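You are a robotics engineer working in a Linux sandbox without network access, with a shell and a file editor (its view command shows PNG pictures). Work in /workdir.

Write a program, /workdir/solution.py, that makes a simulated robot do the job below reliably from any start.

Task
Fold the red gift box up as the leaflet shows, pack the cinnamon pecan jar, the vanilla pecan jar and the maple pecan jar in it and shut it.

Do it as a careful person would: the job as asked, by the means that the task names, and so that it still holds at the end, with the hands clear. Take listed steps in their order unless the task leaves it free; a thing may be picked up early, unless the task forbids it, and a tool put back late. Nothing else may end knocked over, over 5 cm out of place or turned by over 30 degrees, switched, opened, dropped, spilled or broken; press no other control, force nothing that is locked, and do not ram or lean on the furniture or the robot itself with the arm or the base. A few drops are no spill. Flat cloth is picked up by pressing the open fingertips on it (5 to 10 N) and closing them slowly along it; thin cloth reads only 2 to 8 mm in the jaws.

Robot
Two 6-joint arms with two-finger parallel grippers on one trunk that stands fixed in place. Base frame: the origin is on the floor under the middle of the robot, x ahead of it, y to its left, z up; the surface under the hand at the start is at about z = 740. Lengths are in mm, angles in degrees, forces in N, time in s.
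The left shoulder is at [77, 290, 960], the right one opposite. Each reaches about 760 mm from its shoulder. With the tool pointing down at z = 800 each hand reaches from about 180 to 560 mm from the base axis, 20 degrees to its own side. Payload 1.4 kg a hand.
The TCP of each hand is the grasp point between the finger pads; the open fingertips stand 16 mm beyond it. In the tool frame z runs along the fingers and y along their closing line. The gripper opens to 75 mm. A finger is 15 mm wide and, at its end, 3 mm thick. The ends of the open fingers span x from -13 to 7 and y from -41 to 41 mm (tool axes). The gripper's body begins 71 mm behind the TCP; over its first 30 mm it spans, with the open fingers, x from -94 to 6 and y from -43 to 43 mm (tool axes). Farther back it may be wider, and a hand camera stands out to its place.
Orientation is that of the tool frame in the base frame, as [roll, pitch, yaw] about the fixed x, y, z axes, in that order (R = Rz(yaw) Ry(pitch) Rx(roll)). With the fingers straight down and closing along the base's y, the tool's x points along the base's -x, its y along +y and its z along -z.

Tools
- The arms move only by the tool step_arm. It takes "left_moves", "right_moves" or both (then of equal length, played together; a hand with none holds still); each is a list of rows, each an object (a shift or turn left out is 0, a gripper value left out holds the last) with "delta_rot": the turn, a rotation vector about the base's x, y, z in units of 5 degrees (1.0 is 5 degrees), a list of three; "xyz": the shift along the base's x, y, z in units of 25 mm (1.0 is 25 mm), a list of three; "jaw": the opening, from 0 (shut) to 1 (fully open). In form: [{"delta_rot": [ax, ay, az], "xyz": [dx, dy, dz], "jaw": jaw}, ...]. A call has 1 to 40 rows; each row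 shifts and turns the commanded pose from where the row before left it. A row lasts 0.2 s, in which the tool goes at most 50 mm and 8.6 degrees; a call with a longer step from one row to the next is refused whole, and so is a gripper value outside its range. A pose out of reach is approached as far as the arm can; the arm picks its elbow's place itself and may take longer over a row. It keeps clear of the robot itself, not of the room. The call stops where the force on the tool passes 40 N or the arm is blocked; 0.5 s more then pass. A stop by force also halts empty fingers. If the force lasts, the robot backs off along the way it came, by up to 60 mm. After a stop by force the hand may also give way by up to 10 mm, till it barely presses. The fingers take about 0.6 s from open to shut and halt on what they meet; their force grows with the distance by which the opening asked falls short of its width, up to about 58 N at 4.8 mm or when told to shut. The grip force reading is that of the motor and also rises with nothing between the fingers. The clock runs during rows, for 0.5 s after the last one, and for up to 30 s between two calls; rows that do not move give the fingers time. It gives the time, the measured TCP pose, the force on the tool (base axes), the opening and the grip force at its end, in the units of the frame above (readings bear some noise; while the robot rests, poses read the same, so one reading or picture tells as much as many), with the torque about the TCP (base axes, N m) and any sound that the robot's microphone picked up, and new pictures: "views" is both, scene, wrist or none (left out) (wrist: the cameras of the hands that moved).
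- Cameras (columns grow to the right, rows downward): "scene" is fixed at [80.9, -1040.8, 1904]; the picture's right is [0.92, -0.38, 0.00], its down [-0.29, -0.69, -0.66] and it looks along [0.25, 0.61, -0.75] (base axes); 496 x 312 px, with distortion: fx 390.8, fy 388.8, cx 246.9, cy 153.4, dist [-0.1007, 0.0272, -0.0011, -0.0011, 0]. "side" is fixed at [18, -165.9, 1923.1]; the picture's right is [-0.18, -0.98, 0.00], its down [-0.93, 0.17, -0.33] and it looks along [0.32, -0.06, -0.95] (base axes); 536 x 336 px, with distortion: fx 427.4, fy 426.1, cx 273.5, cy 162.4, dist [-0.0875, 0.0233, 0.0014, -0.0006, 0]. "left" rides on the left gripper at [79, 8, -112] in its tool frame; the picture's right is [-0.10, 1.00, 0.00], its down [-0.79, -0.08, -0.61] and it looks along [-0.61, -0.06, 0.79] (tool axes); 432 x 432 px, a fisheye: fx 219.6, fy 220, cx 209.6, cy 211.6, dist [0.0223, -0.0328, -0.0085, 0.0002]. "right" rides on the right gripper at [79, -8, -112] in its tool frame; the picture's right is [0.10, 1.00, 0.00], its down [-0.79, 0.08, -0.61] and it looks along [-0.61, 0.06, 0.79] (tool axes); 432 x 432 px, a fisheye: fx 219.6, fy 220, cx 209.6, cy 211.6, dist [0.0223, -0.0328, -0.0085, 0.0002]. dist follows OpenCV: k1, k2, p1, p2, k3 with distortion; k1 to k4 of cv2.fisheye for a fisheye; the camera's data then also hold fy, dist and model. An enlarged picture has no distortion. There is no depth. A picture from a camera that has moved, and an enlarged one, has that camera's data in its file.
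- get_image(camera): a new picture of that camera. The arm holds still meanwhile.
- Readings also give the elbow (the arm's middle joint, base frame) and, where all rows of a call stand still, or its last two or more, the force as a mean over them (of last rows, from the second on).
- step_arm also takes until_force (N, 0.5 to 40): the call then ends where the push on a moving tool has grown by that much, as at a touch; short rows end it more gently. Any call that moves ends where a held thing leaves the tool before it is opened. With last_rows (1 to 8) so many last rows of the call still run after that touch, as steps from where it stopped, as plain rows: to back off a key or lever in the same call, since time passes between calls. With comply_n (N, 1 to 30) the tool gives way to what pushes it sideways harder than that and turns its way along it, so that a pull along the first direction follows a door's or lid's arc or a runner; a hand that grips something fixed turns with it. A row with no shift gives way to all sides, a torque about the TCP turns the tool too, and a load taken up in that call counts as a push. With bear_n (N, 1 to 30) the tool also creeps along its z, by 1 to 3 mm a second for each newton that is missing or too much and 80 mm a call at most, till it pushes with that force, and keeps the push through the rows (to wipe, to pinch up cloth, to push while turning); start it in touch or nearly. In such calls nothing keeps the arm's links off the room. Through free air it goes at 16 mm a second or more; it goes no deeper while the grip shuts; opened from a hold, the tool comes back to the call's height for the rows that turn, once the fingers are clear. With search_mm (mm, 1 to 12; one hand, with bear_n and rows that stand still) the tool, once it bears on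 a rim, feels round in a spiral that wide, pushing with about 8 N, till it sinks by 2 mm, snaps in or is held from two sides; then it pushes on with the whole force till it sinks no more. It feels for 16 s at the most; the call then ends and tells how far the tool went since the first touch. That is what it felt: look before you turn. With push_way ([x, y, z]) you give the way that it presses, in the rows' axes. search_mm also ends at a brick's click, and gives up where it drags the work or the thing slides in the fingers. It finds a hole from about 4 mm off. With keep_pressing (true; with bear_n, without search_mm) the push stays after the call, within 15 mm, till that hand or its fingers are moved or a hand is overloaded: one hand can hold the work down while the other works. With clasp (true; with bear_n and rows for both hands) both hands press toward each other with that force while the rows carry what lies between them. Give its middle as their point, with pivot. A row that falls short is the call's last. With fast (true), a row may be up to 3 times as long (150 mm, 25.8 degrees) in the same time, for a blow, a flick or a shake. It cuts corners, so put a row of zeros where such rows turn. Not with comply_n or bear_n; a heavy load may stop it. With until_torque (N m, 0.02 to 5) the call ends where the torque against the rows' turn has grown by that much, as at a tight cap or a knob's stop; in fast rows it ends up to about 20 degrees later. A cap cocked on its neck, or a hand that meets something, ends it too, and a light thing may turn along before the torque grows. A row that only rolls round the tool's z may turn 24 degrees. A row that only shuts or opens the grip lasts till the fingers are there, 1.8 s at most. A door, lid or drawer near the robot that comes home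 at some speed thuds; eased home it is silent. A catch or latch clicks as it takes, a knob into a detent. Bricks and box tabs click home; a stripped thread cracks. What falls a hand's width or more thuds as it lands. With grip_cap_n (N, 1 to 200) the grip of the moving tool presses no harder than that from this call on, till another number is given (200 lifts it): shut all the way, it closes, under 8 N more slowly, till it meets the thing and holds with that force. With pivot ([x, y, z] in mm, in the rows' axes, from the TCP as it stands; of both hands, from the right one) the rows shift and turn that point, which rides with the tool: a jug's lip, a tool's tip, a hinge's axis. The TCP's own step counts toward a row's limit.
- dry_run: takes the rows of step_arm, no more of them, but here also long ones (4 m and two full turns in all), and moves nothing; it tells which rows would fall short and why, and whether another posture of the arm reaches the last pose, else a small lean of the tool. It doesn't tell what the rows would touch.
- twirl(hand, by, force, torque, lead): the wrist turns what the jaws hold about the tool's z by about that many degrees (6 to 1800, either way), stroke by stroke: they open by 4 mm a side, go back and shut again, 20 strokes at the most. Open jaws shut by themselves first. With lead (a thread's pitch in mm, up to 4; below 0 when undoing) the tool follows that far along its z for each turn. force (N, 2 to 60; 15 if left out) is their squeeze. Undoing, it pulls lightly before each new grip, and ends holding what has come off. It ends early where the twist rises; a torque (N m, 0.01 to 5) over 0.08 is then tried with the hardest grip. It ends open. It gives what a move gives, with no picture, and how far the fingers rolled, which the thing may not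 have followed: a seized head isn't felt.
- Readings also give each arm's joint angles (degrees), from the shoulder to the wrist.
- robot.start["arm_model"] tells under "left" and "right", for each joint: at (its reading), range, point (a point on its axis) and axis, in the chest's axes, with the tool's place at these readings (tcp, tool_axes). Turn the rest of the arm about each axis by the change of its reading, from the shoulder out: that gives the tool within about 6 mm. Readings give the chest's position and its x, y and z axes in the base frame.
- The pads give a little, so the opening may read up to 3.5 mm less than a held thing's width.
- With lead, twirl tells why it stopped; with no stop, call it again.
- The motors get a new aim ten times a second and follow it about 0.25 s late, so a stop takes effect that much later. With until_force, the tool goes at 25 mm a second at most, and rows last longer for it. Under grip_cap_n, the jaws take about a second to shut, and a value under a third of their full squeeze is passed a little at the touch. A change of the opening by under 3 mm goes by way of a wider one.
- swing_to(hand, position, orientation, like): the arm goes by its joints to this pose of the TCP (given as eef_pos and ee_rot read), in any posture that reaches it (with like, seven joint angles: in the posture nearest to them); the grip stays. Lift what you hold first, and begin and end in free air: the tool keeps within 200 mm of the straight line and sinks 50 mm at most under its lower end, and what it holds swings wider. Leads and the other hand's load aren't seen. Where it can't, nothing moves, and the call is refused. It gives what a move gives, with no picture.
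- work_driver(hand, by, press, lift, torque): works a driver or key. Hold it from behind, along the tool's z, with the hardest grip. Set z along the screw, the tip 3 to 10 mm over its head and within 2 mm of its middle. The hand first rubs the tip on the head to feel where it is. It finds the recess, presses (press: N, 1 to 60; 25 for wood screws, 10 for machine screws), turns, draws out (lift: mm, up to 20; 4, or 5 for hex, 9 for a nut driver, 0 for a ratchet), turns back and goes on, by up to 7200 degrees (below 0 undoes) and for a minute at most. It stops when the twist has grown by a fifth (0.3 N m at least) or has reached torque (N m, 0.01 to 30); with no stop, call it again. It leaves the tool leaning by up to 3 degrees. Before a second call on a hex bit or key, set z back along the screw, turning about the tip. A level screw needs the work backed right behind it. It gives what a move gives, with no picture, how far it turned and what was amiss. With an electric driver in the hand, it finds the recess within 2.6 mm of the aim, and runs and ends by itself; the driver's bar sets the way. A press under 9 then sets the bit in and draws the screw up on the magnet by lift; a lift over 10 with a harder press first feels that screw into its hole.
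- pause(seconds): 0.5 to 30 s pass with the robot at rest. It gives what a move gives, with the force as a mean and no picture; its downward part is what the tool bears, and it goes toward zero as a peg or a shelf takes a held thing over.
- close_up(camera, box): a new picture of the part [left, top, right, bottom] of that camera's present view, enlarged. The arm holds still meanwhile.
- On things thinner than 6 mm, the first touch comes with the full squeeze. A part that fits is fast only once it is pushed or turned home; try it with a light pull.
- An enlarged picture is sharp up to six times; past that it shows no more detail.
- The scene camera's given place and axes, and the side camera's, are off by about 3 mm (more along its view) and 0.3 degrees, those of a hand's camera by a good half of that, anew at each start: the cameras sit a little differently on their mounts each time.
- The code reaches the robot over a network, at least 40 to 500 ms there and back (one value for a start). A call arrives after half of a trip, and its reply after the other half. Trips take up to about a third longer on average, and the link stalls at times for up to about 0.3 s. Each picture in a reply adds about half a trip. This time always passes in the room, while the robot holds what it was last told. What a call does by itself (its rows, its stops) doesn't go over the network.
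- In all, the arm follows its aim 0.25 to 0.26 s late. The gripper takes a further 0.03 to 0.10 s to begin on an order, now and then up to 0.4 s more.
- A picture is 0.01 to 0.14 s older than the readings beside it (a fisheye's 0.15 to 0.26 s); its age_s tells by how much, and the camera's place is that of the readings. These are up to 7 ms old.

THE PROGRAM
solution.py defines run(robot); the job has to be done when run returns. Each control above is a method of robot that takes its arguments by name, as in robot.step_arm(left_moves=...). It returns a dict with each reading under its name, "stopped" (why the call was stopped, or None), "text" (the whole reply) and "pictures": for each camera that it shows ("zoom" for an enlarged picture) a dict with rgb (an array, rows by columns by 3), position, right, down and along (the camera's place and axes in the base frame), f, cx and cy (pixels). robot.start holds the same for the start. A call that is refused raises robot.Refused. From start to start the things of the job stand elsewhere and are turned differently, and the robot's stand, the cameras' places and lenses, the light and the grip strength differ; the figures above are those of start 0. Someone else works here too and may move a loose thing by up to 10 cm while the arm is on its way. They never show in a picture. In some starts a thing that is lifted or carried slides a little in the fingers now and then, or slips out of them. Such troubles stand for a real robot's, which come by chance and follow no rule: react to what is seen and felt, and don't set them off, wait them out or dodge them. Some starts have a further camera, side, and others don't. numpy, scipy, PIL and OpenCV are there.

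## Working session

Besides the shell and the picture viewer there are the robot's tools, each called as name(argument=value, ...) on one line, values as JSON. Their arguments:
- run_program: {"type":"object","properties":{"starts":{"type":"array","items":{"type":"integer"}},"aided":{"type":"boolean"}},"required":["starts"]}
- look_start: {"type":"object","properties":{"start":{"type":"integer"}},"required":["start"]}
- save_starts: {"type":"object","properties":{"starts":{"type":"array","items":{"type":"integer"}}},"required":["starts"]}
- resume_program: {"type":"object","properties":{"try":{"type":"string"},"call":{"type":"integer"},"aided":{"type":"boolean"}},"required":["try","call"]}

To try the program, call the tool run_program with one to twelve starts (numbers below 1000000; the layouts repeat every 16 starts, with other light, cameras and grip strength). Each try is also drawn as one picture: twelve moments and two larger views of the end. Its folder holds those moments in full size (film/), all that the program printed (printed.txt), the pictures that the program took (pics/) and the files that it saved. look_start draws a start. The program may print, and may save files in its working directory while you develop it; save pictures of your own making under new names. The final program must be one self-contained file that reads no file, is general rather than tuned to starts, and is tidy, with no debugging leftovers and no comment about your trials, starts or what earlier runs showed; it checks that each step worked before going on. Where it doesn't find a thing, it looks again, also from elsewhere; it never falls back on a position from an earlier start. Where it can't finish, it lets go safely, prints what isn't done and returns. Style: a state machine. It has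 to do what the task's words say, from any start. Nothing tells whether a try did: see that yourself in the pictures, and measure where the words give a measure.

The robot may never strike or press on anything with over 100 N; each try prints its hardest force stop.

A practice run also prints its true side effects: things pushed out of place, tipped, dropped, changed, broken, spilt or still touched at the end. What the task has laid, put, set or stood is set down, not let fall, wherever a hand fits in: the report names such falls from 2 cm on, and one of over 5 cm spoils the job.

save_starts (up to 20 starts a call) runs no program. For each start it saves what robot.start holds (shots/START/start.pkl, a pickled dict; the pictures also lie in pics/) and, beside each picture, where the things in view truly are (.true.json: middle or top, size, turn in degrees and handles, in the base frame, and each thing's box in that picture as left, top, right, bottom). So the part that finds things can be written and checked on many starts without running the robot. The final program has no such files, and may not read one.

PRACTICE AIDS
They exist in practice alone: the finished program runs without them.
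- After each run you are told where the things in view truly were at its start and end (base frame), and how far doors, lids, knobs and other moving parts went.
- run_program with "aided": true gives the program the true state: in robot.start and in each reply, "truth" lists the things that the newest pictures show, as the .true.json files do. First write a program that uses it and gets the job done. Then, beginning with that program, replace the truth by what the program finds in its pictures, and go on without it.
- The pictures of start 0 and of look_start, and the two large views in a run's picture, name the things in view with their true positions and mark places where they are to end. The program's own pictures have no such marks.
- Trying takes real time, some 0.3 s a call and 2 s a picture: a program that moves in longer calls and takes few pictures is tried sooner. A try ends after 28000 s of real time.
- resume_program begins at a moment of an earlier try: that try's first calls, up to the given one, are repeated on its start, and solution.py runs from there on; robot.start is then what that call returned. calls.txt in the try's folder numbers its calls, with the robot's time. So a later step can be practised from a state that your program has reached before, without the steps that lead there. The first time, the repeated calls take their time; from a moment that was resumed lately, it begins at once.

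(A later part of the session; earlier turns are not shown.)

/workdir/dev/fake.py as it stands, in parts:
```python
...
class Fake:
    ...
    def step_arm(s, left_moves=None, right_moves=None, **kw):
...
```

```bash
cd /workdir && sed -n '/front_wall/,$p' runs/076_start3/log.txt | grep -vE 'rocked|level|left the tool|grip panel| aim ' | cut -c1-190
```

```text
# 90 front_wall t=111 real=132
  110 look 398,-86,-3 err -5,-1,0 R112/1.00(-2,-1,1) front=1/0
# 110 front_wall t=147 real=163
  127 look 398,-86,-3 err -5,-1,0 R109/1.00(0,0,-1) front=16/15
# 127 front_wall t=176 real=193
  135 bent | R -35,-39,54 e 7,1,2 F -2,-2,5 o2.6
  139 look 408,-87,-4 err -2,-1,0 L328/0.95(0,0,0) R335/0.97(0,0,2) front=50/50
# 139 front_wall t=197 real=222
  152 over | L 34,66,-2 e -4,4,-4 F -1,0,28 o0.2 | R -14,-45,23 e -6,-5,0 F -9,1,26 o0.0
  157 look 409,-83,-4 err 0,0,0 L332/0.94(0,1,0) R366/0.96(0,-1,2) front=80/80 feL=-33/-33 feR=-34/-33
# 157 front_wall t=229 real=259
  169 over | L 35,67,-2 e -3,5,-5 F -1,0,26 o0.0 | R -7,-44,22 e 1,-4,-1 F -7,0,21 o0.0
  174 look 409,-81,-4 err 1,0,0 L341/0.95(-1,-2,0) R342/0.97(1,1,0) front=88/88 feL=-39/-38 feR=-39/-38
# 174 front_wall t=258 real=291
# 174 front_ears t=258 real=291
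  181 grip front ears | L -44,138,41 e -4,6,1 F -3,6,2 o2.1 | R -45,-140,41 e -5,-8,1 F -3,-5,2 o2.8
  184 grip front ears | L -24,112,41 e 0,1,0 F 1,0,0 o2.3 | R -25,-114,42 e -1,-3,1 F -1,-2,1 o1.9
  192 look 328,-80,0 err 3,1,0 L339/0.96(-1,-2,1) R331/0.97(1,2,2) front=87/87 feL=87/83 feR=87/82
# 192 front_ears t=297 real=342
# 192 back_ears t=297 real=342
  210 look 328,-83,0 err 4,5,0 R126/0.98(1,4,0) beL=8/8
# 210 back_ears t=334 real=374
  229 look 328,-86,-1 err 5,8,0 R127/0.98(0,4,0) beL=7/7
# 229 back_ears t=366 real=401
  246 look 328,-87,-1 err 6,8,0 R133/0.98(1,1,0) beL=17/18
# 246 back_ears t=397 real=427
  256 bent | L 84,85,46 e 2,-3,3 F -4,4,3 o1.9
  260 look 330,-87,-2 err 7,9,0 L366/0.95(0,0,-2) R337/0.97(0,0,2) beL=54/53 feR=87/81
# 260 back_ears t=422 real=448
  278 look 330,-88,-2 err 8,9,1 R140/0.95(0,1,0) feR=87/81 beR=17/17
# 278 back_ears t=458 real=479
  285 bent | R 84,-88,45 e 2,1,2 F -2,-2,1 o1.9
  289 look 331,-89,-2 err 9,9,0 L354/0.95(1,0,0) R336/0.97(-1,1,1) feR=87/81 beR=53/52
# 289 back_ears t=478 real=497
  294 over | L 79,64,10 e -3,4,2 F -4,5,13 o0.0 | R 80,-64,10 e -2,-4,1 F -5,-7,13 o0.0
  299 look 332,-90,-2 err 10,8,0 L365/0.95(2,0,-2) R349/0.97(-1,0,2) beL=93/92 feR=87/81 beR=91/92
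# 299 back_ears t=499 real=516
# 299 side_walls t=499 real=516
  318 look 332,-90,-2 err 10,9,0 L146/0.98(1,2,-1) R151/0.96(0,1,-1) innerL=11/12 innerR=15/15 feR=87/81
# 318 side_walls t=533 real=554
  334 look 331,-89,-2 err 10,7,1 L150/0.98(1,0,-2) innerL=18/18 feR=87/81
# 334 side_walls t=562 real=581
  343 sides up | L -4,111,124 e -4,7,1 F -5,5,-1 o2.1 | R 0,-107,127 e 0,-3,1 F -2,-2,0 o2.3
  347 look 333,-89,-2 err 12,8,1 L326/0.95(2,0,-6) R322/0.97(-1,0,2) outerL=40/41 innerL=17/15 outerR=36/36 innerR=18/18 feR=87/82
# 347 side_walls t=584 real=609
# 347 lock_left t=584 real=609
  354 grip right back ear | R 97,-101,29 e 0,-1,1 F 0,0,0 o2.0
  357 grip left back ear | L 56,101,50 e -1,1,1 F -2,2,1 o1.9
  363 look 426,-1,0 err 11,10,0 L151/0.99(-1,0,2) R223/0.95(-1,1,-3) feR=87/82
  368 grip right ears | R 0,-99,17 e -1,1,3 F -8,-3,18 o2.3
  371 look 426,-2,1 err 12,8,0 L165/0.99(0,0,-2) 
  377 stood outerL=90 topL=22 innerL=64 @415,-11,1,0 | L 27,80,63 e 7,1,5 F -1,3,4 o58.6
  382 rolled outerL=90 topL=58 innerL=121 @415,-11,1,0 | L 23,99,23 e 3,0,0 F 2,-1,0 o10.4
  388 press 8 clicks 0 outerL=90 topL=74 innerL=106 @416,-11,0,0 | L 26,101,15 e -5,1,-1 F -8,1,16 o9.6
  393 press 14 clicks 0 outerL=90 topL=80 innerL=100 @416,-11,0,0 | L 25,101,13 e -6,1,-3 F -3,0,16 o9.7
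  398 press 20 clicks 0 outerL=90 topL=80 innerL=100 @417,-11,0,0 | L 23,102,11 e -7,2,-5 F -2,-2,22 o9.5
  403 press 26 clicks 0 outerL=90 topL=87 innerL=94 @417,-11,0,0 | L 21,104,8 e -10,4,-7 F 0,-4,26 o9.6
  408 press 32 clicks 0 outerL=90 topL=90 innerL=90 @417,-11,0,0 | L 19,104,5 e -12,4,-11 F 1,-2,24 o9.7
  413 press 38 clicks 0 outerL=90 topL=90 innerL=90 @417,-11,0,0 | L 18,105,3 e -13,5,-12 F 6,-6,24 o9.6
  419 rolled outerL=90 topL=89 innerL=92 @417,-12,0,0 | L 21,99,22 e 1,-1,-1 F 2,-3,-1 o9.7
  424 press 8 clicks 0 outerL=90 topL=88 innerL=93 @418,-12,0,0 | L 24,100,12 e -7,0,-4 F -7,2,13 o9.7
  429 press 14 clicks 0 outerL=90 topL=88 innerL=93 @418,-12,0,0 | L 23,100,11 e -8,0,-5 F -3,-1,16 o9.6
  434 press 20 clicks 0 outerL=90 topL=90 innerL=90 @418,-12,0,0 | L 21,101,10 e -9,1,-6 F -4,-1,20 o9.6
  439 press 26 clicks 0 outerL=90 topL=90 innerL=90 @418,-12,0,0 | L 19,103,7 e -12,3,-9 F -2,-2,24 o9.6
  444 press 32 clicks 0 outerL=90 topL=90 innerL=90 @418,-12,0,0 | L 17,103,4 e -14,3,-11 F 2,-3,25 o9.6
  449 press 38 clicks 0 outerL=90 topL=90 innerL=90 @418,-12,0,0 | L 16,104,4 e -15,4,-12 F 7,-6,25 o9.5
  455 rolled outerL=90 topL=89 innerL=92 @419,-13,0,0 | L 21,98,22 e 1,-1,-1 F 0,-2,0 o9.5
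  460 press 8 clicks 0 outerL=90 topL=87 innerL=93 @419,-12,0,0 | L 23,100,12 e -8,0,-4 F -5,-1,16 o9.4
  465 press 14 clicks 0 outerL=90 topL=87 innerL=93 @419,-12,0,0 | L 23,100,11 e -8,0,-5 F -5,-1,18 o9.4
  470 press 20 clicks 0 outerL=90 topL=88 innerL=93 @419,-12,0,0 | L 21,100,10 e -10,0,-6 F -1,-4,20 o9.4
  475 press 26 clicks 0 outerL=90 topL=90 innerL=90 @419,-12,0,0 | L 18,102,7 e -13,2,-9 F -3,-4,23 o9.4
  480 press 32 clicks 0 outerL=90 topL=90 innerL=90 @419,-12,0,0 | L 17,103,6 e -14,3,-10 F 2,-4,25 o9.4
  485 press 38 clicks 0 outerL=90 topL=90 innerL=90 @419,-12,0,0 | L 14,104,2 e -16,4,-14 F 5,-6,24 o9.3
  492 rolled outerL=90 topL=89 innerL=92 @420,-12,0,0 | L 21,99,22 e 1,-1,0 F -2,-1,0 o9.4
  497 press 8 clicks 0 outerL=90 topL=88 innerL=92 @420,-11,-1,0 | L 24,100,13 e -7,0,-3 F -1,-1,11 o9.4
  502 press 14 clicks 0 outerL=90 topL=88 innerL=92 @420,-11,-1,0 | L 23,100,12 e -7,0,-4 F -3,-1,16 o9.4
  507 press 20 clicks 0 outerL=90 topL=88 innerL=92 @421,-11,-1,0 | L 22,101,10 e -9,1,-6 F 0,-1,19 o9.4
  512 press 26 clicks 0 outerL=90 topL=90 innerL=90 @421,-11,-1,0 | L 19,102,8 e -12,2,-8 F -2,-1,23 o9.4
  517 press 32 clicks 0 outerL=90 topL=90 innerL=90 @421,-11,-1,0 | L 17,103,6 e -13,3,-10 F 1,-2,24 o9.4
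  522 press 38 clicks 0 outerL=90 topL=90 innerL=90 @421,-11,-1,0 | L 15,104,3 e -15,4,-13 F 5,-5,24 o9.4
  !! locking the left wall: the tabs did not click home
# 524 lock_left t=735 real=890
  527 trouble | L 23,172,80 e 3,0,1 F 2,0,-2 o55.2 | R 4,-98,19 e 4,1,5 F -1,0,0 o2.3
  534 look 434,-1,-1 err 13,9,0 L276/0.96(1,1,0) R247/0.97(0,-2,3) back=84 outerL=116/90 innerL=14/179 feL=84/89 outerR=33 innerR=19/18
  548 slid | L -102,-20,13 e -13,-3,-6 F 1,0,8 o0.0 | R -110,-159,10 e -25,-14,-4 F 2,4,3 o0.3
  553 look 345,-44,1 err 18,14,0 L155/0.79(-1,-1,-8) R134/0.66(1,2,5) lid=0/-28 outerL=116/90 innerL=14/179 feL=83/90 feR=87/64
# 553 lock_left t=777 real=934
  565 slid | L 6,13,1 e 4,-15,1 F -1,4,4 o0.0 | R -5,-115,7 e -3,-15,-3 F 2,6,10 o0.0
  570 look 351,-92,-1 err 21,-9,0 L189/0.80(3,1,10) R122/0.86(1,-4,1) outerL=115/90 innerL=14/179 feL=82/90 feR=87/64 beR=90/49
# 570 lock_left t=804 real=958
  miss right [ 331.9 -206.7  893.5    5.5  -70.9   21.4   41.2    0.     0.     0. ] [ 43.3 -27.8 175.  -37.1 127.9  -5.5]
  !! locking the left wall: the right hand cannot reach
# 570 lock_left t=804 real=958
  573 trouble | L -20,181,234 e 2,5,9 F 2,-2,0 o75.2 | R -19,-158,227 e 1,-5,2 F -1,-1,1 o75.1
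  580 look 350,-74,-1 err 20,9,0 L223/0.93(0,3,4) R186/0.95(2,-2,5) back=64 outerL=115/90 innerL=16/179 feL=81/90 outerR=17 innerR=9/18 feR=87/64 beR=90/49
  miss right [ 341.6 -174.3  833.6   -1.9  -78.7   -1.4   30.     0.     0.     0. ] [ 53.1  39.2 175.  -88.  144.4  12.2]
  !! locking the left wall: the right hand cannot reach
# 580 lock_left t=813 real=966
  583 trouble | L -12,153,230 e 1,5,5 F 1,1,1 o75.2 | R -4,-187,230 e 0,-4,5 F -1,0,1 o75.1
  590 look 349,-73,-1 err 19,10,0 L226/0.93(0,0,2) R192/0.96(1,1,2) back=63 outerL=116/90 innerL=12/179 feL=81/90 outerR=19 innerR=3/18 feR=87/64 beR=90/49
  miss right [ 341.8 -173.3  834.3   -1.7  -77.8   -1.2   30.     0.     0.     0. ] [ 52.8  38.1 175.  -88.  143.7  13.1]
  !! locking the left wall: the right hand cannot reach
# END lock_left t=830 real=977 cpu=21
```

```bash
cd /workdir && sed -n '/^# 4.. shut_lid/,/^# 568/p' runs/076_start8/log.txt | cut -c1-190; sed -n '/front_ears/,$p' runs/076_start11/log.txt | cut -c1-190 | head -40; head -20 runs/076_start1/log.txt | cut -c1-200
```

```text
# 491 shut_lid t=638 real=733
  494 aim  err -3,8,0 R238/0.92(1,1,1) 
  499 aim  err -3,9,0 L217/0.90(-1,2,0) 
  502 grip tuck flap | L 64,48,212 e -2,1,-1 F 0,0,3 o2.9
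  504 flap top | L 85,47,168 e 2,0,0 F -3,-1,4 o2.8 | R -19,-100,56 e 3,0,2 F 1,1,1 o8.8 flap=105 lid=-18 front=87 topL=80
   > 505 left hand OOR: row 6 (row 6: the arm would meet the other arm; short by 14.0 mm and 5.0 degrees)
  !! shutting the lid: out of reach
# 505 shut_lid t=662 real=760
  508 trouble | L 34,48,194 e 0,0,0 F 3,-1,0 o2.8 | R -19,-100,56 e 3,0,2 F 0,0,0 o8.8
  515 look 407,27,-3 err -3,9,1 L297/0.94(0,-1,1) R287/0.94(-1,1,0) lid=4 flap=52/54
   > 517 left hand OOR: row 9 (row 9: joint 4 at its end (1 is at the shoulder); short by 22.0 mm and 0.0 degrees)
  !! shutting the lid: out of reach
# 517 shut_lid t=676 real=773
  520 trouble | L 114,13,245 e 0,0,0 F -3,0,-1 o53.8 | R -20,-358,201 e 1,1,1 F -3,0,-1 o0.0
   > 521 left hand OOR: row 1 (row 1: joint 4 at its end (1 is at the shoulder); short by 32.0 mm and 3.0 degrees)
   > 523 right hand OOR: row 4 (row 4: joint 4 at its end (1 is at the shoulder); short by 10.0 mm and 0.0 degrees)
  526 look 399,27,-2 err -11,9,2 L305/0.92(8,-2,17) R283/0.94(-5,0,0) lid=5/2 flap=52/54 topL=86/80
  529 aim  err -11,9,2 L237/0.95(-11,5,-19) topR=85/79
  539 forked | L 56,-1,171 e 7,-1,3 F 3,2,14 o54.0 flap=49 lid=-1 back=82 topL=80
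   > 543 stopped in row 1 (left hand): the held thing left the tool; the commanded pose is now the measured one
  545 lowering | L -5,0,141 e -24,0,-8 F -2,1,-1 o53.6 lid=0 flap=44 back=91 topL=79 front=87
   > 547 stopped in row 1 (left hand): the held thing left the tool; the commanded pose is now the measured one
  551 lowering | L -3,1,122 e -1,1,-1 F 4,-3,2 o53.8 lid=0 flap=65 back=90 topL=79 front=87
  556 lowering | L -14,1,97 e 1,0,0 F -3,2,13 o55.8 lid=11 flap=86 back=90 topL=79 front=86
  559 flap free | L -16,5,89 e 16,5,3 F -2,3,18 o75.0 lid=21 flap=89 back=83 topL=79 front=86
  562 pressed | L -4,7,73 e 33,7,8 F 2,4,25 o75.0 lid=45 flap=88 back=82 front=86 topL=79
  566 look 345,30,4 err -5,10,0 L257/0.96(0,0,1) R247/0.97(1,0,0) lid=23/24 flap=54/54 topR=85/78
# 566 shut_lid t=723 real=831
   > 568 left hand OOR: row 8 (row 8: the arm would meet the robot's body; short by 15.0 mm and 0.0 degrees)
  !! shutting the lid: out of reach
# 568 shut_lid t=728 real=834
# 138 front_ears t=193 real=226
  141 aim  err -1,3,0 L156/0.99(1,2,-2) R185/0.97(2,-2,-3) 
  146 grip front ears | L -37,140,41 e 3,9,1 F 0,5,6 o2.4 | R -41,-140,40 e -1,-9,0 F -3,-4,2 o2.1
  149 grip front ears | L -25,113,40 e -1,2,-1 F 0,1,-1 o2.3 | R -24,-114,41 e 0,-3,0 F 2,0,1 o2.2
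   > 152 right hand OOR: row 13 (row 13: the arm would meet the other arm; short by 3.0 mm and 5.0 degrees)
  !! folding the front ears in: out of reach
# 152 front_ears t=221 real=264
  155 trouble | L -17,96,42 e 5,-7,2 F -1,-4,-1 o2.4 | R -42,-63,42 e 0,0,0 F 2,5,-2 o1.9
   > 157 left hand OOR: row 1 (row 1: the arm would meet the other arm; short by 13.0 mm and 0.0 degrees)
  162 look 337,-31,-3 err 0,2,0 L323/0.97(0,-2,3) R322/0.97(0,2,2) front=83 feL=18/82 feR=86/88
  165 aim  err 0,2,0 L155/0.98(1,2,-1) R190/0.93(2,-2,1) feL=18/82
  171 slid | L 79,129,4 e 15,2,1 F -5,2,8 o0.1 | R 92,-119,3 e 11,0,0 F -8,-2,11 o0.0
  176 look 401,-30,-1 err 1,2,0 L344/0.97(0,-2,0) R329/0.97(0,2,0) feL=18/82
# 176 front_ears t=253 real=301
  179 aim  err 1,2,0 L165/0.99(2,3,-2) R267/0.91(1,-2,-1) feL=18/82
  183 grip front ears | L -43,131,44 e 1,0,3 F -3,1,0 o0.0 | R -26,-103,43 e -1,-1,-1 F -2,0,0 o2.1
  !! folding the front ears in: the fingers missed the front ears
# 183 front_ears t=265 real=309
  186 trouble | L -43,131,44 e 1,0,3 F -3,1,0 o0.0 | R -26,-103,43 e -1,-1,-1 F -2,0,0 o2.1
  193 look 403,-30,-1 err 2,3,0 L341/0.97(0,-2,2) R331/0.97(0,2,1) front=82/83 feL=15/82 feR=88/86
  196 aim  err 2,3,0 L168/0.99(1,2,-2) R270/0.91(1,-2,-1) feL=15/82
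  201 grip front ears | L -44,130,42 e 0,-1,1 F -2,1,1 o0.0 | R -26,-100,45 e 0,1,1 F 0,0,2 o2.1
  !! folding the front ears in: the fingers missed the front ears
# 201 front_ears t=290 real=330
  204 trouble | L -44,130,42 e 0,-1,1 F -2,1,1 o0.0 | R -26,-100,45 e 0,1,1 F 0,0,2 o2.1
  211 look 404,-29,-1 err 3,3,0 L339/0.97(0,-2,2) R329/0.97(0,2,1) front=83/83 feL=14/82 feR=90/88
  214 aim  err 3,3,0 L165/0.99(1,3,-3) R261/0.90(1,-2,-1) feL=14/82
  220 grip front ears | L -43,131,41 e 0,0,-1 F -2,0,1 o0.0 | R -25,-100,44 e 0,0,0 F 0,1,0 o2.1
  !! folding the front ears in: the fingers missed the front ears
# 220 front_ears t=316 real=351
  223 trouble | L -43,131,41 e 0,0,-1 F -2,0,1 o0.0 | R -25,-100,44 e 0,0,0 F 0,1,0 o2.1
  230 look 405,-29,-1 err 4,3,0 L338/0.97(0,-2,3) R331/0.97(0,2,1) front=83/83 feL=15/82 feR=92/88
  233 aim  err 4,3,0 L160/0.99(2,2,-2) R267/0.90(2,-2,-1) feL=15/82
  239 grip front ears | L -45,132,40 e -1,1,-1 F -2,1,-1 o0.1 | R -25,-98,45 e 1,1,1 F 1,0,2 o2.4
  !! folding the front ears in: the fingers missed the front ears
# END front_ears t=347 real=375 cpu=12
# 0 find_blank t=0 real=0
  4 look 406,-178,26 err 2,-2,1 L200/0.97(4,2,2) R286/0.93(4,-5,1) 
  7 aim  err 2,-2,1 L262/0.98(1,0,-2) R221/0.99(-1,2,0) 
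  10 aim  err 2,-2,1 L209/0.98(-1,1,0) R235/0.95(-1,0,0) 
  13 aim  err 2,-2,1 L160/0.98(1,1,0) R224/0.91(3,0,-1) 
  16 aim  err 2,-2,1 L210/0.96(-1,-1,-1) R224/0.99(-2,1,1) 
# 16 map_table t=18 real=26
  19 look 407,-178,25 err 3,-2,0 L339/0.97(-1,-1,0) R308/0.97(1,1,0) 
  28 jars maple 306,-459 (304,-457,761) cinnamon 678,50 (677,51,761) vanilla 484,181 (485,178,761)
  packed {}
  work [400. -80.   0.] front 196.0
# 29 clear_jars t=30 real=50
  !! putting the jars out of the way: there is no room to put a jar aside
# 29 clear_jars t=30 real=52
  32 trouble | L 243,461,201 e 0,3,1 F -5,1,-2 o74.5 | R -52,-158,199 e -3,-1,-1 F -4,3,-2 o75.2
  39 look 407,-177,26 err 3,-1,1 L341/0.97(-1,0,0) R307/0.97(0,0,0) 
  !! putting the jars out of the way: there is no room to put a jar aside
# 39 clear_jars t=43 real=69
  42 trouble | L 88,215,226 e -3,1,1 F -3,4,-2 o74.5 | R -52,-85,223 e 0,-2,-2 F -2,2,-1 o75.2
  49 look 407,-178,26 err 3,-2,1 L338/0.97(0,1,0) R309/0.97(0,-1,0) 
```

```bash
cd /workdir && grep -n 'heard' runs/076_start*/log.txt | cut -c1-140; sed -n '/377 stood/,/413 press/p' runs/076_start3/log.txt | cut -c1-200; sed -n 383,400p runs/076_start3/calls.txt | cut -c1-260
```

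```text
runs/076_start0/log.txt:127:   > 331 heard: click, click
runs/076_start0/log.txt:140:   > 374 heard: click, click
runs/076_start12/log.txt:154:   > 418 heard: click, click
runs/076_start12/log.txt:164:   > 453 heard: click, click
runs/076_start13/log.txt:125:   > 348 heard: click, click
runs/076_start13/log.txt:134:   > 382 heard: click, click
runs/076_start14/log.txt:123:   > 354 heard: click, click
runs/076_start14/log.txt:133:   > 387 heard: click, click
runs/076_start2/log.txt:131:   > 343 heard: click, click
runs/076_start2/log.txt:144:   > 391 heard: click, click
runs/076_start4/log.txt:140:   > 391 heard: click, click
runs/076_start4/log.txt:149:   > 427 heard: click, click
runs/076_start5/log.txt:134:   > 349 heard: click, click
runs/076_start5/log.txt:145:   > 385 heard: click, click
runs/076_start6/log.txt:122:   > 326 heard: click, click
runs/076_start6/log.txt:134:   > 364 heard: click, click
runs/076_start8/log.txt:133:   > 331 heard: click, click
runs/076_start8/log.txt:145:   > 381 heard: click, click
  377 stood outerL=90 topL=22 innerL=64 @415,-11,1,0 | L 27,80,63 e 7,1,5 F -1,3,4 o58.6
  382 rolled outerL=90 topL=58 innerL=121 @415,-11,1,0 | L 23,99,23 e 3,0,0 F 2,-1,0 o10.4
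   > 383 stopped in row 7 (left hand): the held thing left the tool; the commanded pose is now the measured one
  388 press 8 clicks 0 outerL=90 topL=74 innerL=106 @416,-11,0,0 | L 26,101,15 e -5,1,-1 F -8,1,16 o9.6
  393 press 14 clicks 0 outerL=90 topL=80 innerL=100 @416,-11,0,0 | L 25,101,13 e -6,1,-3 F -3,0,16 o9.7
  398 press 20 clicks 0 outerL=90 topL=80 innerL=100 @417,-11,0,0 | L 23,102,11 e -7,2,-5 F -2,-2,22 o9.5
  403 press 26 clicks 0 outerL=90 topL=87 innerL=94 @417,-11,0,0 | L 21,104,8 e -10,4,-7 F 0,-4,26 o9.6
  408 press 32 clicks 0 outerL=90 topL=90 innerL=90 @417,-11,0,0 | L 19,104,5 e -12,4,-11 F 1,-2,24 o9.7
  413 press 38 clicks 0 outerL=90 topL=90 innerL=90 @417,-11,0,0 | L 18,105,3 e -13,5,-12 F 6,-6,24 o9.6
383 635.8 s step_arm
384 637.0 s step_arm
385 637.3 s close_up
386 637.8 s close_up
387 638.2 s get_image
388 638.8 s get_image
389 640.0 s step_arm
390 640.3 s close_up
391 640.8 s close_up
392 641.3 s get_image
393 641.7 s get_image
394 643.0 s step_arm
395 643.3 s close_up
396 643.9 s close_up
397 644.3 s get_image
398 644.8 s get_image
399 646.0 s step_arm
400 646.3 s close_up
```

```bash
cd /workdir && cat src/b_box.py src/c_vision.py
```

```text
# ---------------------------------------------------------------- the box

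# Blank coordinates: the origin is the middle of the base, x runs toward the lid, y to the left.
Panel = namedtuple('Panel', 'parent hinge outward outline')
HALF_CARD = 1.5


def make_panels():
    def mirrored(half):
        return half + [(x, -y) for x, y in half[::-1]]

    panels = {
        'base': Panel(None, None, None, mirrored([(-56.5, 103.2), (56.5, 103.2)])),
        'front': Panel('base', (-56.5, 0), (-1, 0), mirrored(
            [(-56.5, 100.7), (-121.7, 100.7), (-121.7, 11), (-116.2, 9.5), (-112.2, 5.5), (-110.7, 0.5)])),
        'back': Panel('base', (56.5, 0), (1, 0), mirrored([(56.5, 100.7), (121.7, 100.7)])),
        'lid': Panel('back', (121.7, 0), (1, 0), mirrored([(121.7, 92.5), (231.6, 92.5)])),
        'flap': Panel('lid', (231.6, 0), (1, 0), mirrored(
            [(231.6, 87.7), (266, 87.7), (275.2, 85.9), (283, 80.7), (288.2, 72.9), (290, 63.7)])),
    }
    ear = [(60, 100), (60, 148), (64, 152), (103.5, 152), (118, 127), (119.5, 100)]
    wing = [(124.5, 92), (125.5, 103), (129, 113), (135, 123), (144, 132), (171, 148), (205, 148), (224.5, 92)]
    outer = [(-56.5, 103.2), (-58, 109), (-58, 168.6), (58, 168.6), (58, 109), (56.5, 103.2)]
    for tag, side in (('L', 1), ('R', -1)):
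        for name, parent, crease, outline in (
                ('outer', 'base', 103.2, outer),
                ('top', 'outer' + tag, 168.2, [(-53.7, 168.2), (-53.7, 175.1), (53.7, 175.1), (53.7, 168.2)]),
                ('inner', 'top' + tag, 175.1, [(-53.7, 175.1), (-51, 238.2), (51, 238.2), (53.7, 175.1)]),
                ('front_ear', 'front', 100, [(-x, y) for x, y in ear]),
                ('back_ear', 'back', 100, ear),
                ('wing', 'lid', 92, wing)):
            panels[name + tag] = Panel(parent, (0, side * crease), (0, side), [(x, side * y) for x, y in outline])
    return panels


PANELS = make_panels()
CREASES = list(PANELS)[1:]


def both(**angles):
    """The same angles for the left and the right crease of each name."""
    return {name + tag: angle for name, angle in angles.items() for tag in 'LR'}


def rest_angle(bent):
    """The angle to which a crease springs back from that bend."""
    return 0.58 * (bent - 13)


def crease_moment(width, angle):
    """The moment in N mm that bends a fresh crease of that width to that angle."""
    return 0.02 * width * min(angle, 5.7 + 0.43 * angle)


def frames(angles):
    """Each panel's turn and shift from blank coordinates to box coordinates (z = 0 on the table)."""
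    result = {'base': (np.eye(3), HALF_CARD * UP)}
    for name in CREASES:
        panel = PANELS[name]
        turn, shift = result[panel.parent]
        hinge = vec(*panel.hinge, 0)
        fold = rotation(vec(panel.outward[1], -panel.outward[0], 0) * angles.get(name, 0))
        result[name] = turn @ fold, shift + turn @ (hinge - fold @ hinge)
    return result


def panel_point(name, point, **angles):
    """A point of a panel in box coordinates, with the creases at those angles."""
    turn, shift = frames(angles)[name]
    return turn @ vec(*point) + shift


class Place:
    """A place and heading on the table."""

    def __init__(self, x, y, yaw):
        self.x, self.y, self.yaw = x, y, yaw
        self.pose = vec(x, y, yaw)
        self.axes = rz(yaw)
        self.origin = vec(x, y, TABLE)

    def world(self, points):
        return np.asarray(points, float) @ self.axes.T + self.origin

    def local(self, points):
        return (np.asarray(points, float) - self.origin) @ self.axes


class Box(Place):
    """Where the box lies and how far each crease is folded."""

    def __init__(self, x, y, yaw, angles=None):
        super().__init__(x, y, yaw)
        self.angles = {**dict.fromkeys(CREASES, 0.0), **(angles or {})}

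    def __getitem__(self, crease):
        return self.angles[crease]

    def least(self, name):
        return min(self[name + 'L'], self[name + 'R'])

    def moved(self, pose):
        return Box(*pose, self.angles)

    def folded(self, angles):
        return Box(*self.pose, {**self.angles, **angles})

    def panel_poses(self):
        turns, shifts = zip(*frames(self.angles).values())
        return self.axes @ np.array(turns), self.world(shifts)


def on_panels(poses, panels, points):
    """Blank points, each of its own panel, in the base frame."""
    return np.einsum('nij,nj->ni', poses[0][panels], points) + poses[1][panels]


def sample_outlines(gap=5.0):
    """Points round every panel, with the panel's number and the outward normal."""
    numbers, points, normals = [], [], []
    for number, panel in enumerate(PANELS.values()):
        corners = np.array(panel.outline, float)
        sense = np.sign(cv2.contourArea(corners.astype('f4'), True))
        for start, end in zip(corners, np.roll(corners, -1, 0)):
            count = int(round(np.linalg.norm(end - start) / gap))
            along = unit(end - start)
            for share in (np.arange(count) + 0.5) / max(count, 1):
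                numbers.append(number)
                points.append([*(start + share * (end - start)), 0])
                normals.append([sense * along[1], -sense * along[0], 0])
    return np.array(numbers), np.array(points), np.array(normals)


def draw_panels():
    masks = np.zeros((len(PANELS), 900, 1000), np.uint8)
    for mask, panel in zip(masks, PANELS.values()):
        cv2.fillPoly(mask, [np.round((np.array(panel.outline) + MASK_ORIGIN)[:, ::-1] * 2).astype('i4')], 1)
    return masks.astype(bool)


EDGE_PANEL, EDGE_POINT, EDGE_NORMAL = sample_outlines()
EDGE_SPLITS = np.flatnonzero(np.diff(EDGE_PANEL)) + 1
MASK_ORIGIN = vec(140, 250)
PANEL_MASKS = draw_panels()


def meets_card(box, eye, rays):
    """Which of the rays from the eye meet a panel."""
    met = np.zeros(len(rays), bool)
    for mask, turn, shift in zip(PANEL_MASKS, *box.panel_poses()):
        start, ways = (eye - shift) @ turn, rays @ turn
        reach = (np.sign(start[2]) * HALF_CARD - start[2]) / (ways[:, 2] + 1e-12)
        spots = (start[:2] + reach[:, None] * ways[:, :2] + MASK_ORIGIN) * 2
        rows, columns = np.clip(np.round(spots), 0, np.array(mask.shape) - 1).astype(int).T
        met |= (reach > 0) & mask[rows, columns]
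    return met


# ---------------------------------------------------------------- seeing the box

def sample(image, pixels):
    return cv2.remap(image, pixels[..., 0].astype('f4'), pixels[..., 1].astype('f4'), cv2.INTER_LINEAR)


class View:
    """A picture with its camera, and which of its pixels show red card or the bare table."""

    def __init__(self, picture):
        self.rgb = np.asarray(picture['rgb']).astype('f4')
        self.position = vec(*picture['position'])
        u, _, vt = np.linalg.svd(np.array([picture['right'], picture['down'], picture['along']], float).T)
        self.axes = u @ vt
        self.focal = vec(picture['f'], picture.get('fy', picture['f']))
        self.centre = vec(picture['cx'], picture['cy'])
        self.fisheye = picture.get('model') == 'fisheye'
        self.distortion = vec(*picture.get('dist', np.zeros(5)))

        red, green, blue = cv2.split(self.rgb)
        light = red + green + blue + 30
        self.excess = red - 2 * green + blue
        self.redness = self.excess / light
        tint = cv2.blur(np.dstack([self.redness, (red - blue) / light]), (3, 3))
        greenish = (tint[..., 0] < -0.03) & (light > 270)
        table_tint = np.median(tint[greenish], 0) if greenish.any() else vec(-0.1, 0)
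        self.card = (tint[..., 0] > 0.17) & (light > 70)
        self.lit = light > 230
        self.table = (np.abs(tint - table_tint + (0.015, 0)) < (0.045, 0.07)).all(-1) & self.lit
        self.table_pallor = np.median(self.rgb[self.table].min(1)) if self.table.any() else 120

    def to_pixels(self, rays):
        """Where rays, given in the camera's axes, fall in the picture."""
        k = self.distortion
        if self.fisheye:
            radius = np.hypot(rays[..., 0], rays[..., 1]) + 1e-9
            angle = np.minimum(np.arctan2(radius, rays[..., 2]), 1.35)
            bent = angle * np.polyval([*k[::-1], 1], angle ** 2)
            return rays[..., :2] * (bent / radius)[..., None] * self.focal + self.centre
        depth = np.maximum(rays[..., 2], 1e-3)
        x, y = rays[..., 0] / depth, rays[..., 1] / depth
        square = np.minimum(x * x + y * y, 2.5)
        gain = np.polyval([k[4], k[1], k[0], 1], square)
        return np.stack([x * gain + 2 * k[2] * x * y + k[3] * (square + 2 * x * x),
                         y * gain + 2 * k[3] * x * y + k[2] * (square + 2 * y * y)], -1) * self.focal + self.centre

    def project(self, points):
        return self.to_pixels((np.asarray(points, float) - self.position) @ self.axes)

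    def rays(self, pixels):
        """The pixels' lines of sight in the base frame."""
        def ray(plane):
            if not self.fisheye:
                return unit(np.c_[plane, np.ones(len(plane))])
            angle = np.linalg.norm(plane, axis=1, keepdims=True)
            return np.c_[unit(plane) * np.sin(angle), np.cos(angle)]

        plane = (pixels - self.centre) / self.focal
        for _ in range(8):
            plane = plane + (pixels - self.to_pixels(ray(plane))) / self.focal
        return ray(plane) @ self.axes.T

    def displaced(self, shift, turn):
        view = copy.copy(self)
        view.position, view.axes = self.position + shift, rotation(turn) @ self.axes
        return view

    def silhouette(self, outline):
        """The half-size mask of the panels with these outline points."""
        mask = np.zeros(self.card[::2, ::2].shape, np.uint8)
        for polygon in np.split(np.round(self.project(outline) * 8).astype('i4'), EDGE_SPLITS):
            cv2.fillPoly(mask, [polygon], 1, shift=4)
        return mask.astype(bool)


def outline_of(box):
    return on_panels(box.panel_poses(), EDGE_PANEL, EDGE_POINT)


def overlap(views, box):
    """How well the box covers the red in the views and leaves the table bare: 1 at best."""
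    outline, score = outline_of(box), 0.0
    for view in views:
        mask, card, table = view.silhouette(outline), view.card[::2, ::2], view.table[::2, ::2]
        score += (np.count_nonzero(mask & card) - np.count_nonzero(mask & table)) / (np.count_nonzero(card) + 50)
    return score / len(views)


def rough_place(views, box, reach, tries=60):
    """Shifts and turns the box to where it best covers the red; reach is the first step's size."""
    simplex = box.pose + np.vstack([ZERO, np.diag([reach, reach, reach / 3])])
    best = minimize(lambda pose: -overlap(views, box.moved(pose)), box.pose, method='Nelder-Mead',
                    options={'initial_simplex': simplex, 'maxfev': tries, 'xatol': 0.7, 'fatol': 1})
    return box.moved((best.x[0], best.x[1], wrap(best.x[2])))


def rough_angles(views, box, creases):
    """Tries each of these creases over its whole range, with a slight preference for where it is."""
    expected = box
    for name in list(creases) * 2:
        trials = [box.folded({name: angle}) for angle in expected[name] + np.arange(-132, 133, 6) if -45 < angle < 125]
        box = max(trials, key=lambda trial: overlap(views, trial) - 2e-4 * min(abs(trial[name] - expected[name]), 30))
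    return box


def search_box(views, box):
    """Looks for the box all over the middle of the table, at any heading."""
    middle = box.local(outline_of(box)).mean(0)
    starts = [box.moved((*(vec(x, y, 0) - rz(yaw) @ middle)[:2], yaw))
              for x in (340, 420, 500) for y in range(-240, 241, 80) for yaw in range(-180, 180, 30)]
    starts.sort(key=lambda start: -overlap(views, start))
    by_heading = {start.yaw: start for start in starts[::-1]}
    best = max((rough_place(views, start, 35, 45) for start in by_heading.values()), key=lambda b: overlap(views, b))
    return rough_place(views, best, 12)


def align_view(view, box):
    """The view moved so that the box it shows lies roughly where the box is."""
    seen = rough_place([view], box, 20)
    return view.displaced(box.world(seen.local(view.position)) - view.position, wrap(box.yaw - seen.yaw) * UP)


def match_outline(view, box, radius):
    """Points of the box's outline, each with the edge of the red that lies within radius pixels of it."""
    poses = box.panel_poses()
    facing = np.sign(((view.position - poses[1]) * poses[0][:, :, 2]).sum(1))
    points = EDGE_POINT + np.outer(facing[EDGE_PANEL], HALF_CARD * UP)
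    places = on_panels(poses, EDGE_PANEL, points)
    pixels = view.project(places)
    along = view.project(on_panels(poses, EDGE_PANEL, points + np.cross(EDGE_NORMAL, UP))) - pixels
    outward = view.project(on_panels(poses, EDGE_PANEL, points + EDGE_NORMAL)) - pixels
    normals = unit(along[:, ::-1] * (1, -1))
    normals *= np.sign((outward * normals).sum(1))[:, None]

    shown = (pixels > 4).all(1) & (pixels < np.array(view.card.shape[::-1]) - 5).all(1)
    shown &= (places - view.position) @ view.axes[:, 2] > 20
    if view.fisheye:
        shown &= np.linalg.norm(pixels - view.centre, axis=1) < 0.98 * view.focal[0]
    kept = np.flatnonzero(shown)
    for beyond in (1.5, 4):
        kept = kept[~meets_card(box, view.position, view.rays(pixels[kept] + beyond * normals[kept]))]
    pixels, normals = pixels[kept], normals[kept]
    if not len(kept):
        return kept, points[kept], pixels, normals

    steps = np.arange(-radius - 2.5, radius + 2.51, 0.5)
    lines = pixels[:, None] + steps[None, :, None] * normals[:, None]
    excess, redness, green = (sample(image, lines) for image in (view.excess, view.redness, view.rgb[..., 1]))
    is_edge = (redness[:, :-10] > 0.17) & (redness[:, 10:] < 0.08)
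    is_edge &= green[:, 10:] > np.maximum(1.2 * green[:, :-10], 70)
    strength = redness[:, 3:-7] - redness[:, 7:-3] - 0.002 * np.abs(steps[5:-5])
    rows, first = np.arange(len(kept)), np.argmax(np.where(is_edge, strength, -9), 1)
    drops = np.maximum(-np.diff(excess[rows[:, None], first[:, None] + np.arange(11)]), 0) ** 2 + 1e-6
    offsets = steps[first] + drops @ (np.arange(10) * 0.5 + 0.25) / drops.sum(1)
    found = is_edge[rows, first]
    return EDGE_PANEL[kept[found]], points[kept[found]], (pixels + normals * offsets[:, None])[found], normals[found]


Fit = namedtuple('Fit', 'box views covariances hits')


def fit_outline(views, box, box_spread, view_spreads, radii=(12, 8, 5, 3, 3)):
    """Refines the box and the cameras' places from the outline.

    box_spread is how far x, y, yaw and each crease may be off, view_spreads the same as
    (mm, degrees) for each camera. hits counts the outline points that agree in each view.
    """
    size = 3 + len(CREASES)
    prior = np.r_[box.pose, [box[name] for name in CREASES], np.zeros(6 * len(views))]
    spread = np.r_[box_spread, np.repeat(np.ravel(view_spreads), 3)]
    free = np.flatnonzero(spread)

    def unpack(state):
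        return (Box(*state[:3], dict(zip(CREASES, state[3:size]))),
                [view.displaced(*change) for view, change in zip(views, state[size:].reshape(-1, 2, 3))])

    def misses(state, matches):
        trial, cameras = unpack(state)
        poses = trial.panel_poses()
        return [((camera.project(on_panels(poses, panels, points)) - edges) * normals).sum(1)
                for camera, (panels, points, edges, normals) in zip(cameras, matches)]

    state = prior.copy()
    for radius in radii:
        trial, cameras = unpack(state)
        matches = [match_outline(camera, trial, radius) for camera in cameras]
        miss = np.concatenate(misses(state, matches))
        jacobian = np.stack([(np.concatenate(misses(state + 0.01 * change, matches)) - miss) / 0.01
                             for change in np.eye(len(state))[free]], 1)
        step = np.zeros(len(free))
        for scale in radius / (1 + 0.7 * np.arange(8)):
            weights = (3 / radius) ** 2 / (1 + ((miss + jacobian @ step) / scale) ** 2)
            normal = jacobian.T @ (jacobian * weights[:, None]) + np.diag(spread[free] ** -2.0)
            step = np.linalg.solve(normal, -jacobian.T @ (weights * miss) - (state - prior)[free] / spread[free] ** 2)
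        state[free] += step
    covariance = np.zeros((len(state), len(state)))
    covariance[np.ix_(free, free)] = np.linalg.inv(normal)
    return Fit(*unpack(state), [covariance[k:k + 6, k:k + 6] for k in range(size, len(state), 6)],
               [int((np.abs(miss) < 1.5).sum()) for miss in misses(state, matches)])


def spreads(box, slide, loose=()):
    """How far the box's place and each crease may be off what is believed of them."""
    return np.r_[slide, slide, slide / 3, [12 if name in loose else 1.5 if box[name] else 0 for name in CREASES]]
```

```bash
cd /workdir && cat > solution.py <<'EOF'
def run(robot):
    f=open('log.txt','w')
    def go(tag,**kw):
        r=robot.step_arm(**kw)
        f.write(tag+' '+str([r[k] for k in ('time','left_eef_pos','left_ee_rot','right_eef_pos','right_ee_rot','stopped')])+'\n')
        for l in r['text'].split('\n'):
            if not l.startswith(('time','left_','right_','chest')): f.write('    '+l+'\n')
    row=lambda x=0,y=0,z=0,r=(0,0,0):dict(xyz=[x/25,y/25,z/25],delta_rot=list(r))
    go('zero',left_moves=[row()]*2)
    go('up',left_moves=[row(z=25)]*12+[row(y=10)]*3,right_moves=[row(y=-10)]*15)
    go('zero',left_moves=[row()]*2,right_moves=[row()]*2)
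    go('down100',left_moves=[row(z=-25)]*4,right_moves=[row(z=-25)]*4)
    go('zero',left_moves=[row()]*2,right_moves=[row()]*2)
    go('meet',left_moves=[row(y=-40)]*10+[row(z=-10)]*3)
    go('zero',left_moves=[row()]*2)
    go('back100',left_moves=[row(y=25)]*4)
    go('meetboth',left_moves=[row(y=-20)]*10,right_moves=[row(y=20)]*10)
    go('zero',left_moves=[row()]*2,right_moves=[row()]*2)
    go('back50',left_moves=[row(y=25)]*2,right_moves=[row(y=-25)]*2)
    go('meetslow',left_moves=[row(y=-4)]*40)
    go('zero',left_moves=[row()]*2)
    go('back100',left_moves=[row(y=25)]*4)
EOF
```

```text
(no output)
```

run_program(starts=[0], aided=true)

```text
start 0: the program ran to its end; ended at 21 s after 14 calls; force stops 0; side effects: none; picture: runs/077_start0/film.png
truly, at the start (base frame, mm): red gift box middle [343.0, -43.0, 741.0], turned -79.0 degrees; cinnamon pecan jar middle [578.0, 121.0, 761.0], turned -10.0 degrees; red gift box inside top [347.0, -42.0, 743.0], turned -79.0 degrees; vanilla pecan jar middle [331.0, 439.0, 761.0], turned -167.0 degrees; maple pecan jar middle [287.0, -488.0, 761.0], turned -29.0 degrees; red gift box left wall top middle [311.0, 126.0, 741.0], turned to 0.0 degrees (shut 90.0, open 0.0); red gift box left outer wall middle [318.0, 91.0, 741.0], turned to -0.0 degrees (shut 90.0, open 0.0); red gift box left inner wall middle [305.0, 161.0, 741.0], turned to 0.0 degrees (shut 90.0, open 0.0); red gift box right front ear middle [281.0, -182.0, 741.0], turned to -0.0 degrees (shut 90.0, open 0.0); red gift box front wall middle [256.0, -60.0, 741.0], turned to 0.0 degrees (shut 90.0, open 0.0); red gift box right outer wall middle [369.0, -176.0, 741.0], turned to -0.0 degrees (shut 90.0, open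 0.0); red gift box left back ear middle [406.0, 96.0, 741.0], turned to 0.0 degrees (shut 90.0, open 0.0); red gift box left front ear middle [234.0, 63.0, 741.0], turned to -0.0 degrees (shut 90.0, open 0.0); red gift box right wall top middle [376.0, -212.0, 741.0], turned to 0.0 degrees (shut 90.0, open 0.0); red gift box right back ear middle [453.0, -149.0, 741.0], turned to 0.0 degrees (shut 90.0, open 0.0); red gift box back wall middle [431.0, -26.0, 741.0], turned to -0.0 degrees (shut 90.0, open 0.0)
truly, at the end (base frame, mm): red gift box middle [343.0, -43.0, 741.0], turned -79.0 degrees; cinnamon pecan jar middle [578.0, 121.0, 761.0], turned -10.0 degrees; red gift box inside top [347.0, -42.0, 743.0], turned -79.0 degrees; vanilla pecan jar middle [331.0, 439.0, 761.0], turned -167.0 degrees; maple pecan jar middle [287.0, -488.0, 761.0], turned -29.0 degrees; red gift box right front ear middle [281.0, -182.0, 741.0], turned to -0.0 degrees (shut 90.0, open 0.0); red gift box right outer wall middle [369.0, -176.0, 741.0], turned to -0.0 degrees (shut 90.0, open 0.0); red gift box right wall top middle [376.0, -212.0, 741.0], turned to 0.0 degrees (shut 90.0, open 0.0); red gift box front wall middle [256.0, -60.0, 741.0], turned to 0.0 degrees (shut 90.0, open 0.0); red gift box right inner wall middle [382.0, -246.0, 741.0], turned to 0.0 degrees (shut 90.0, open 0.0); red gift box right back ear middle [453.0, -149.0, 741.0], turned to 0.0 degrees (shut 90.0, open 0.0); red gift box left outer wall middle [318.0, 91.0, 741.0], turned to -0.0 degrees (shut 90.0, open 0.0); red gift box left wall top middle [311.0, 126.0, 741.0], turned to 0.0 degrees (shut 90.0, open 0.0); red gift box left front ear middle [234.0, 63.0, 741.0], turned to -0.0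 degrees (shut 90.0, open 0.0); red gift box left inner wall middle [305.0, 161.0, 741.0], turned to 0.0 degrees (shut 90.0, open 0.0); red gift box left back ear middle [406.0, 96.0, 741.0], turned to 0.0 degrees (shut 90.0, open 0.0)
truly, parts that move: red gift box left wall top turns from 90 (shut) to 0 (open) degrees: 0 at the start, 0 to 0 on the way, 0 at the end; red gift box left outer wall turns from 90 (shut) to 0 (open) degrees: -0 at the start, -0 to -0 on the way, -0 at the end; red gift box left inner wall turns from 90 (shut) to 0 (open) degrees: 0 at the start, 0 to 0 on the way, 0 at the end; red gift box right front ear turns from 90 (shut) to 0 (open) degrees: -0 at the start, -0 to -0 on the way, -0 at the end; red gift box front wall turns from 90 (shut) to 0 (open) degrees: 0 at the start, 0 to 0 on the way, 0 at the end; red gift box right outer wall turns from 90 (shut) to 0 (open) degrees: -0 at the start, -0 to -0 on the way, -0 at the end; red gift box left back ear turns from 90 (shut) to 0 (open) degrees: 0 at the start, 0 to 0 on the way, 0 at the end; red gift box left front ear turns from 90 (shut) to 0 (open) degrees: -0 at the start, -0 to -0 on the way, -0 at the end
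```

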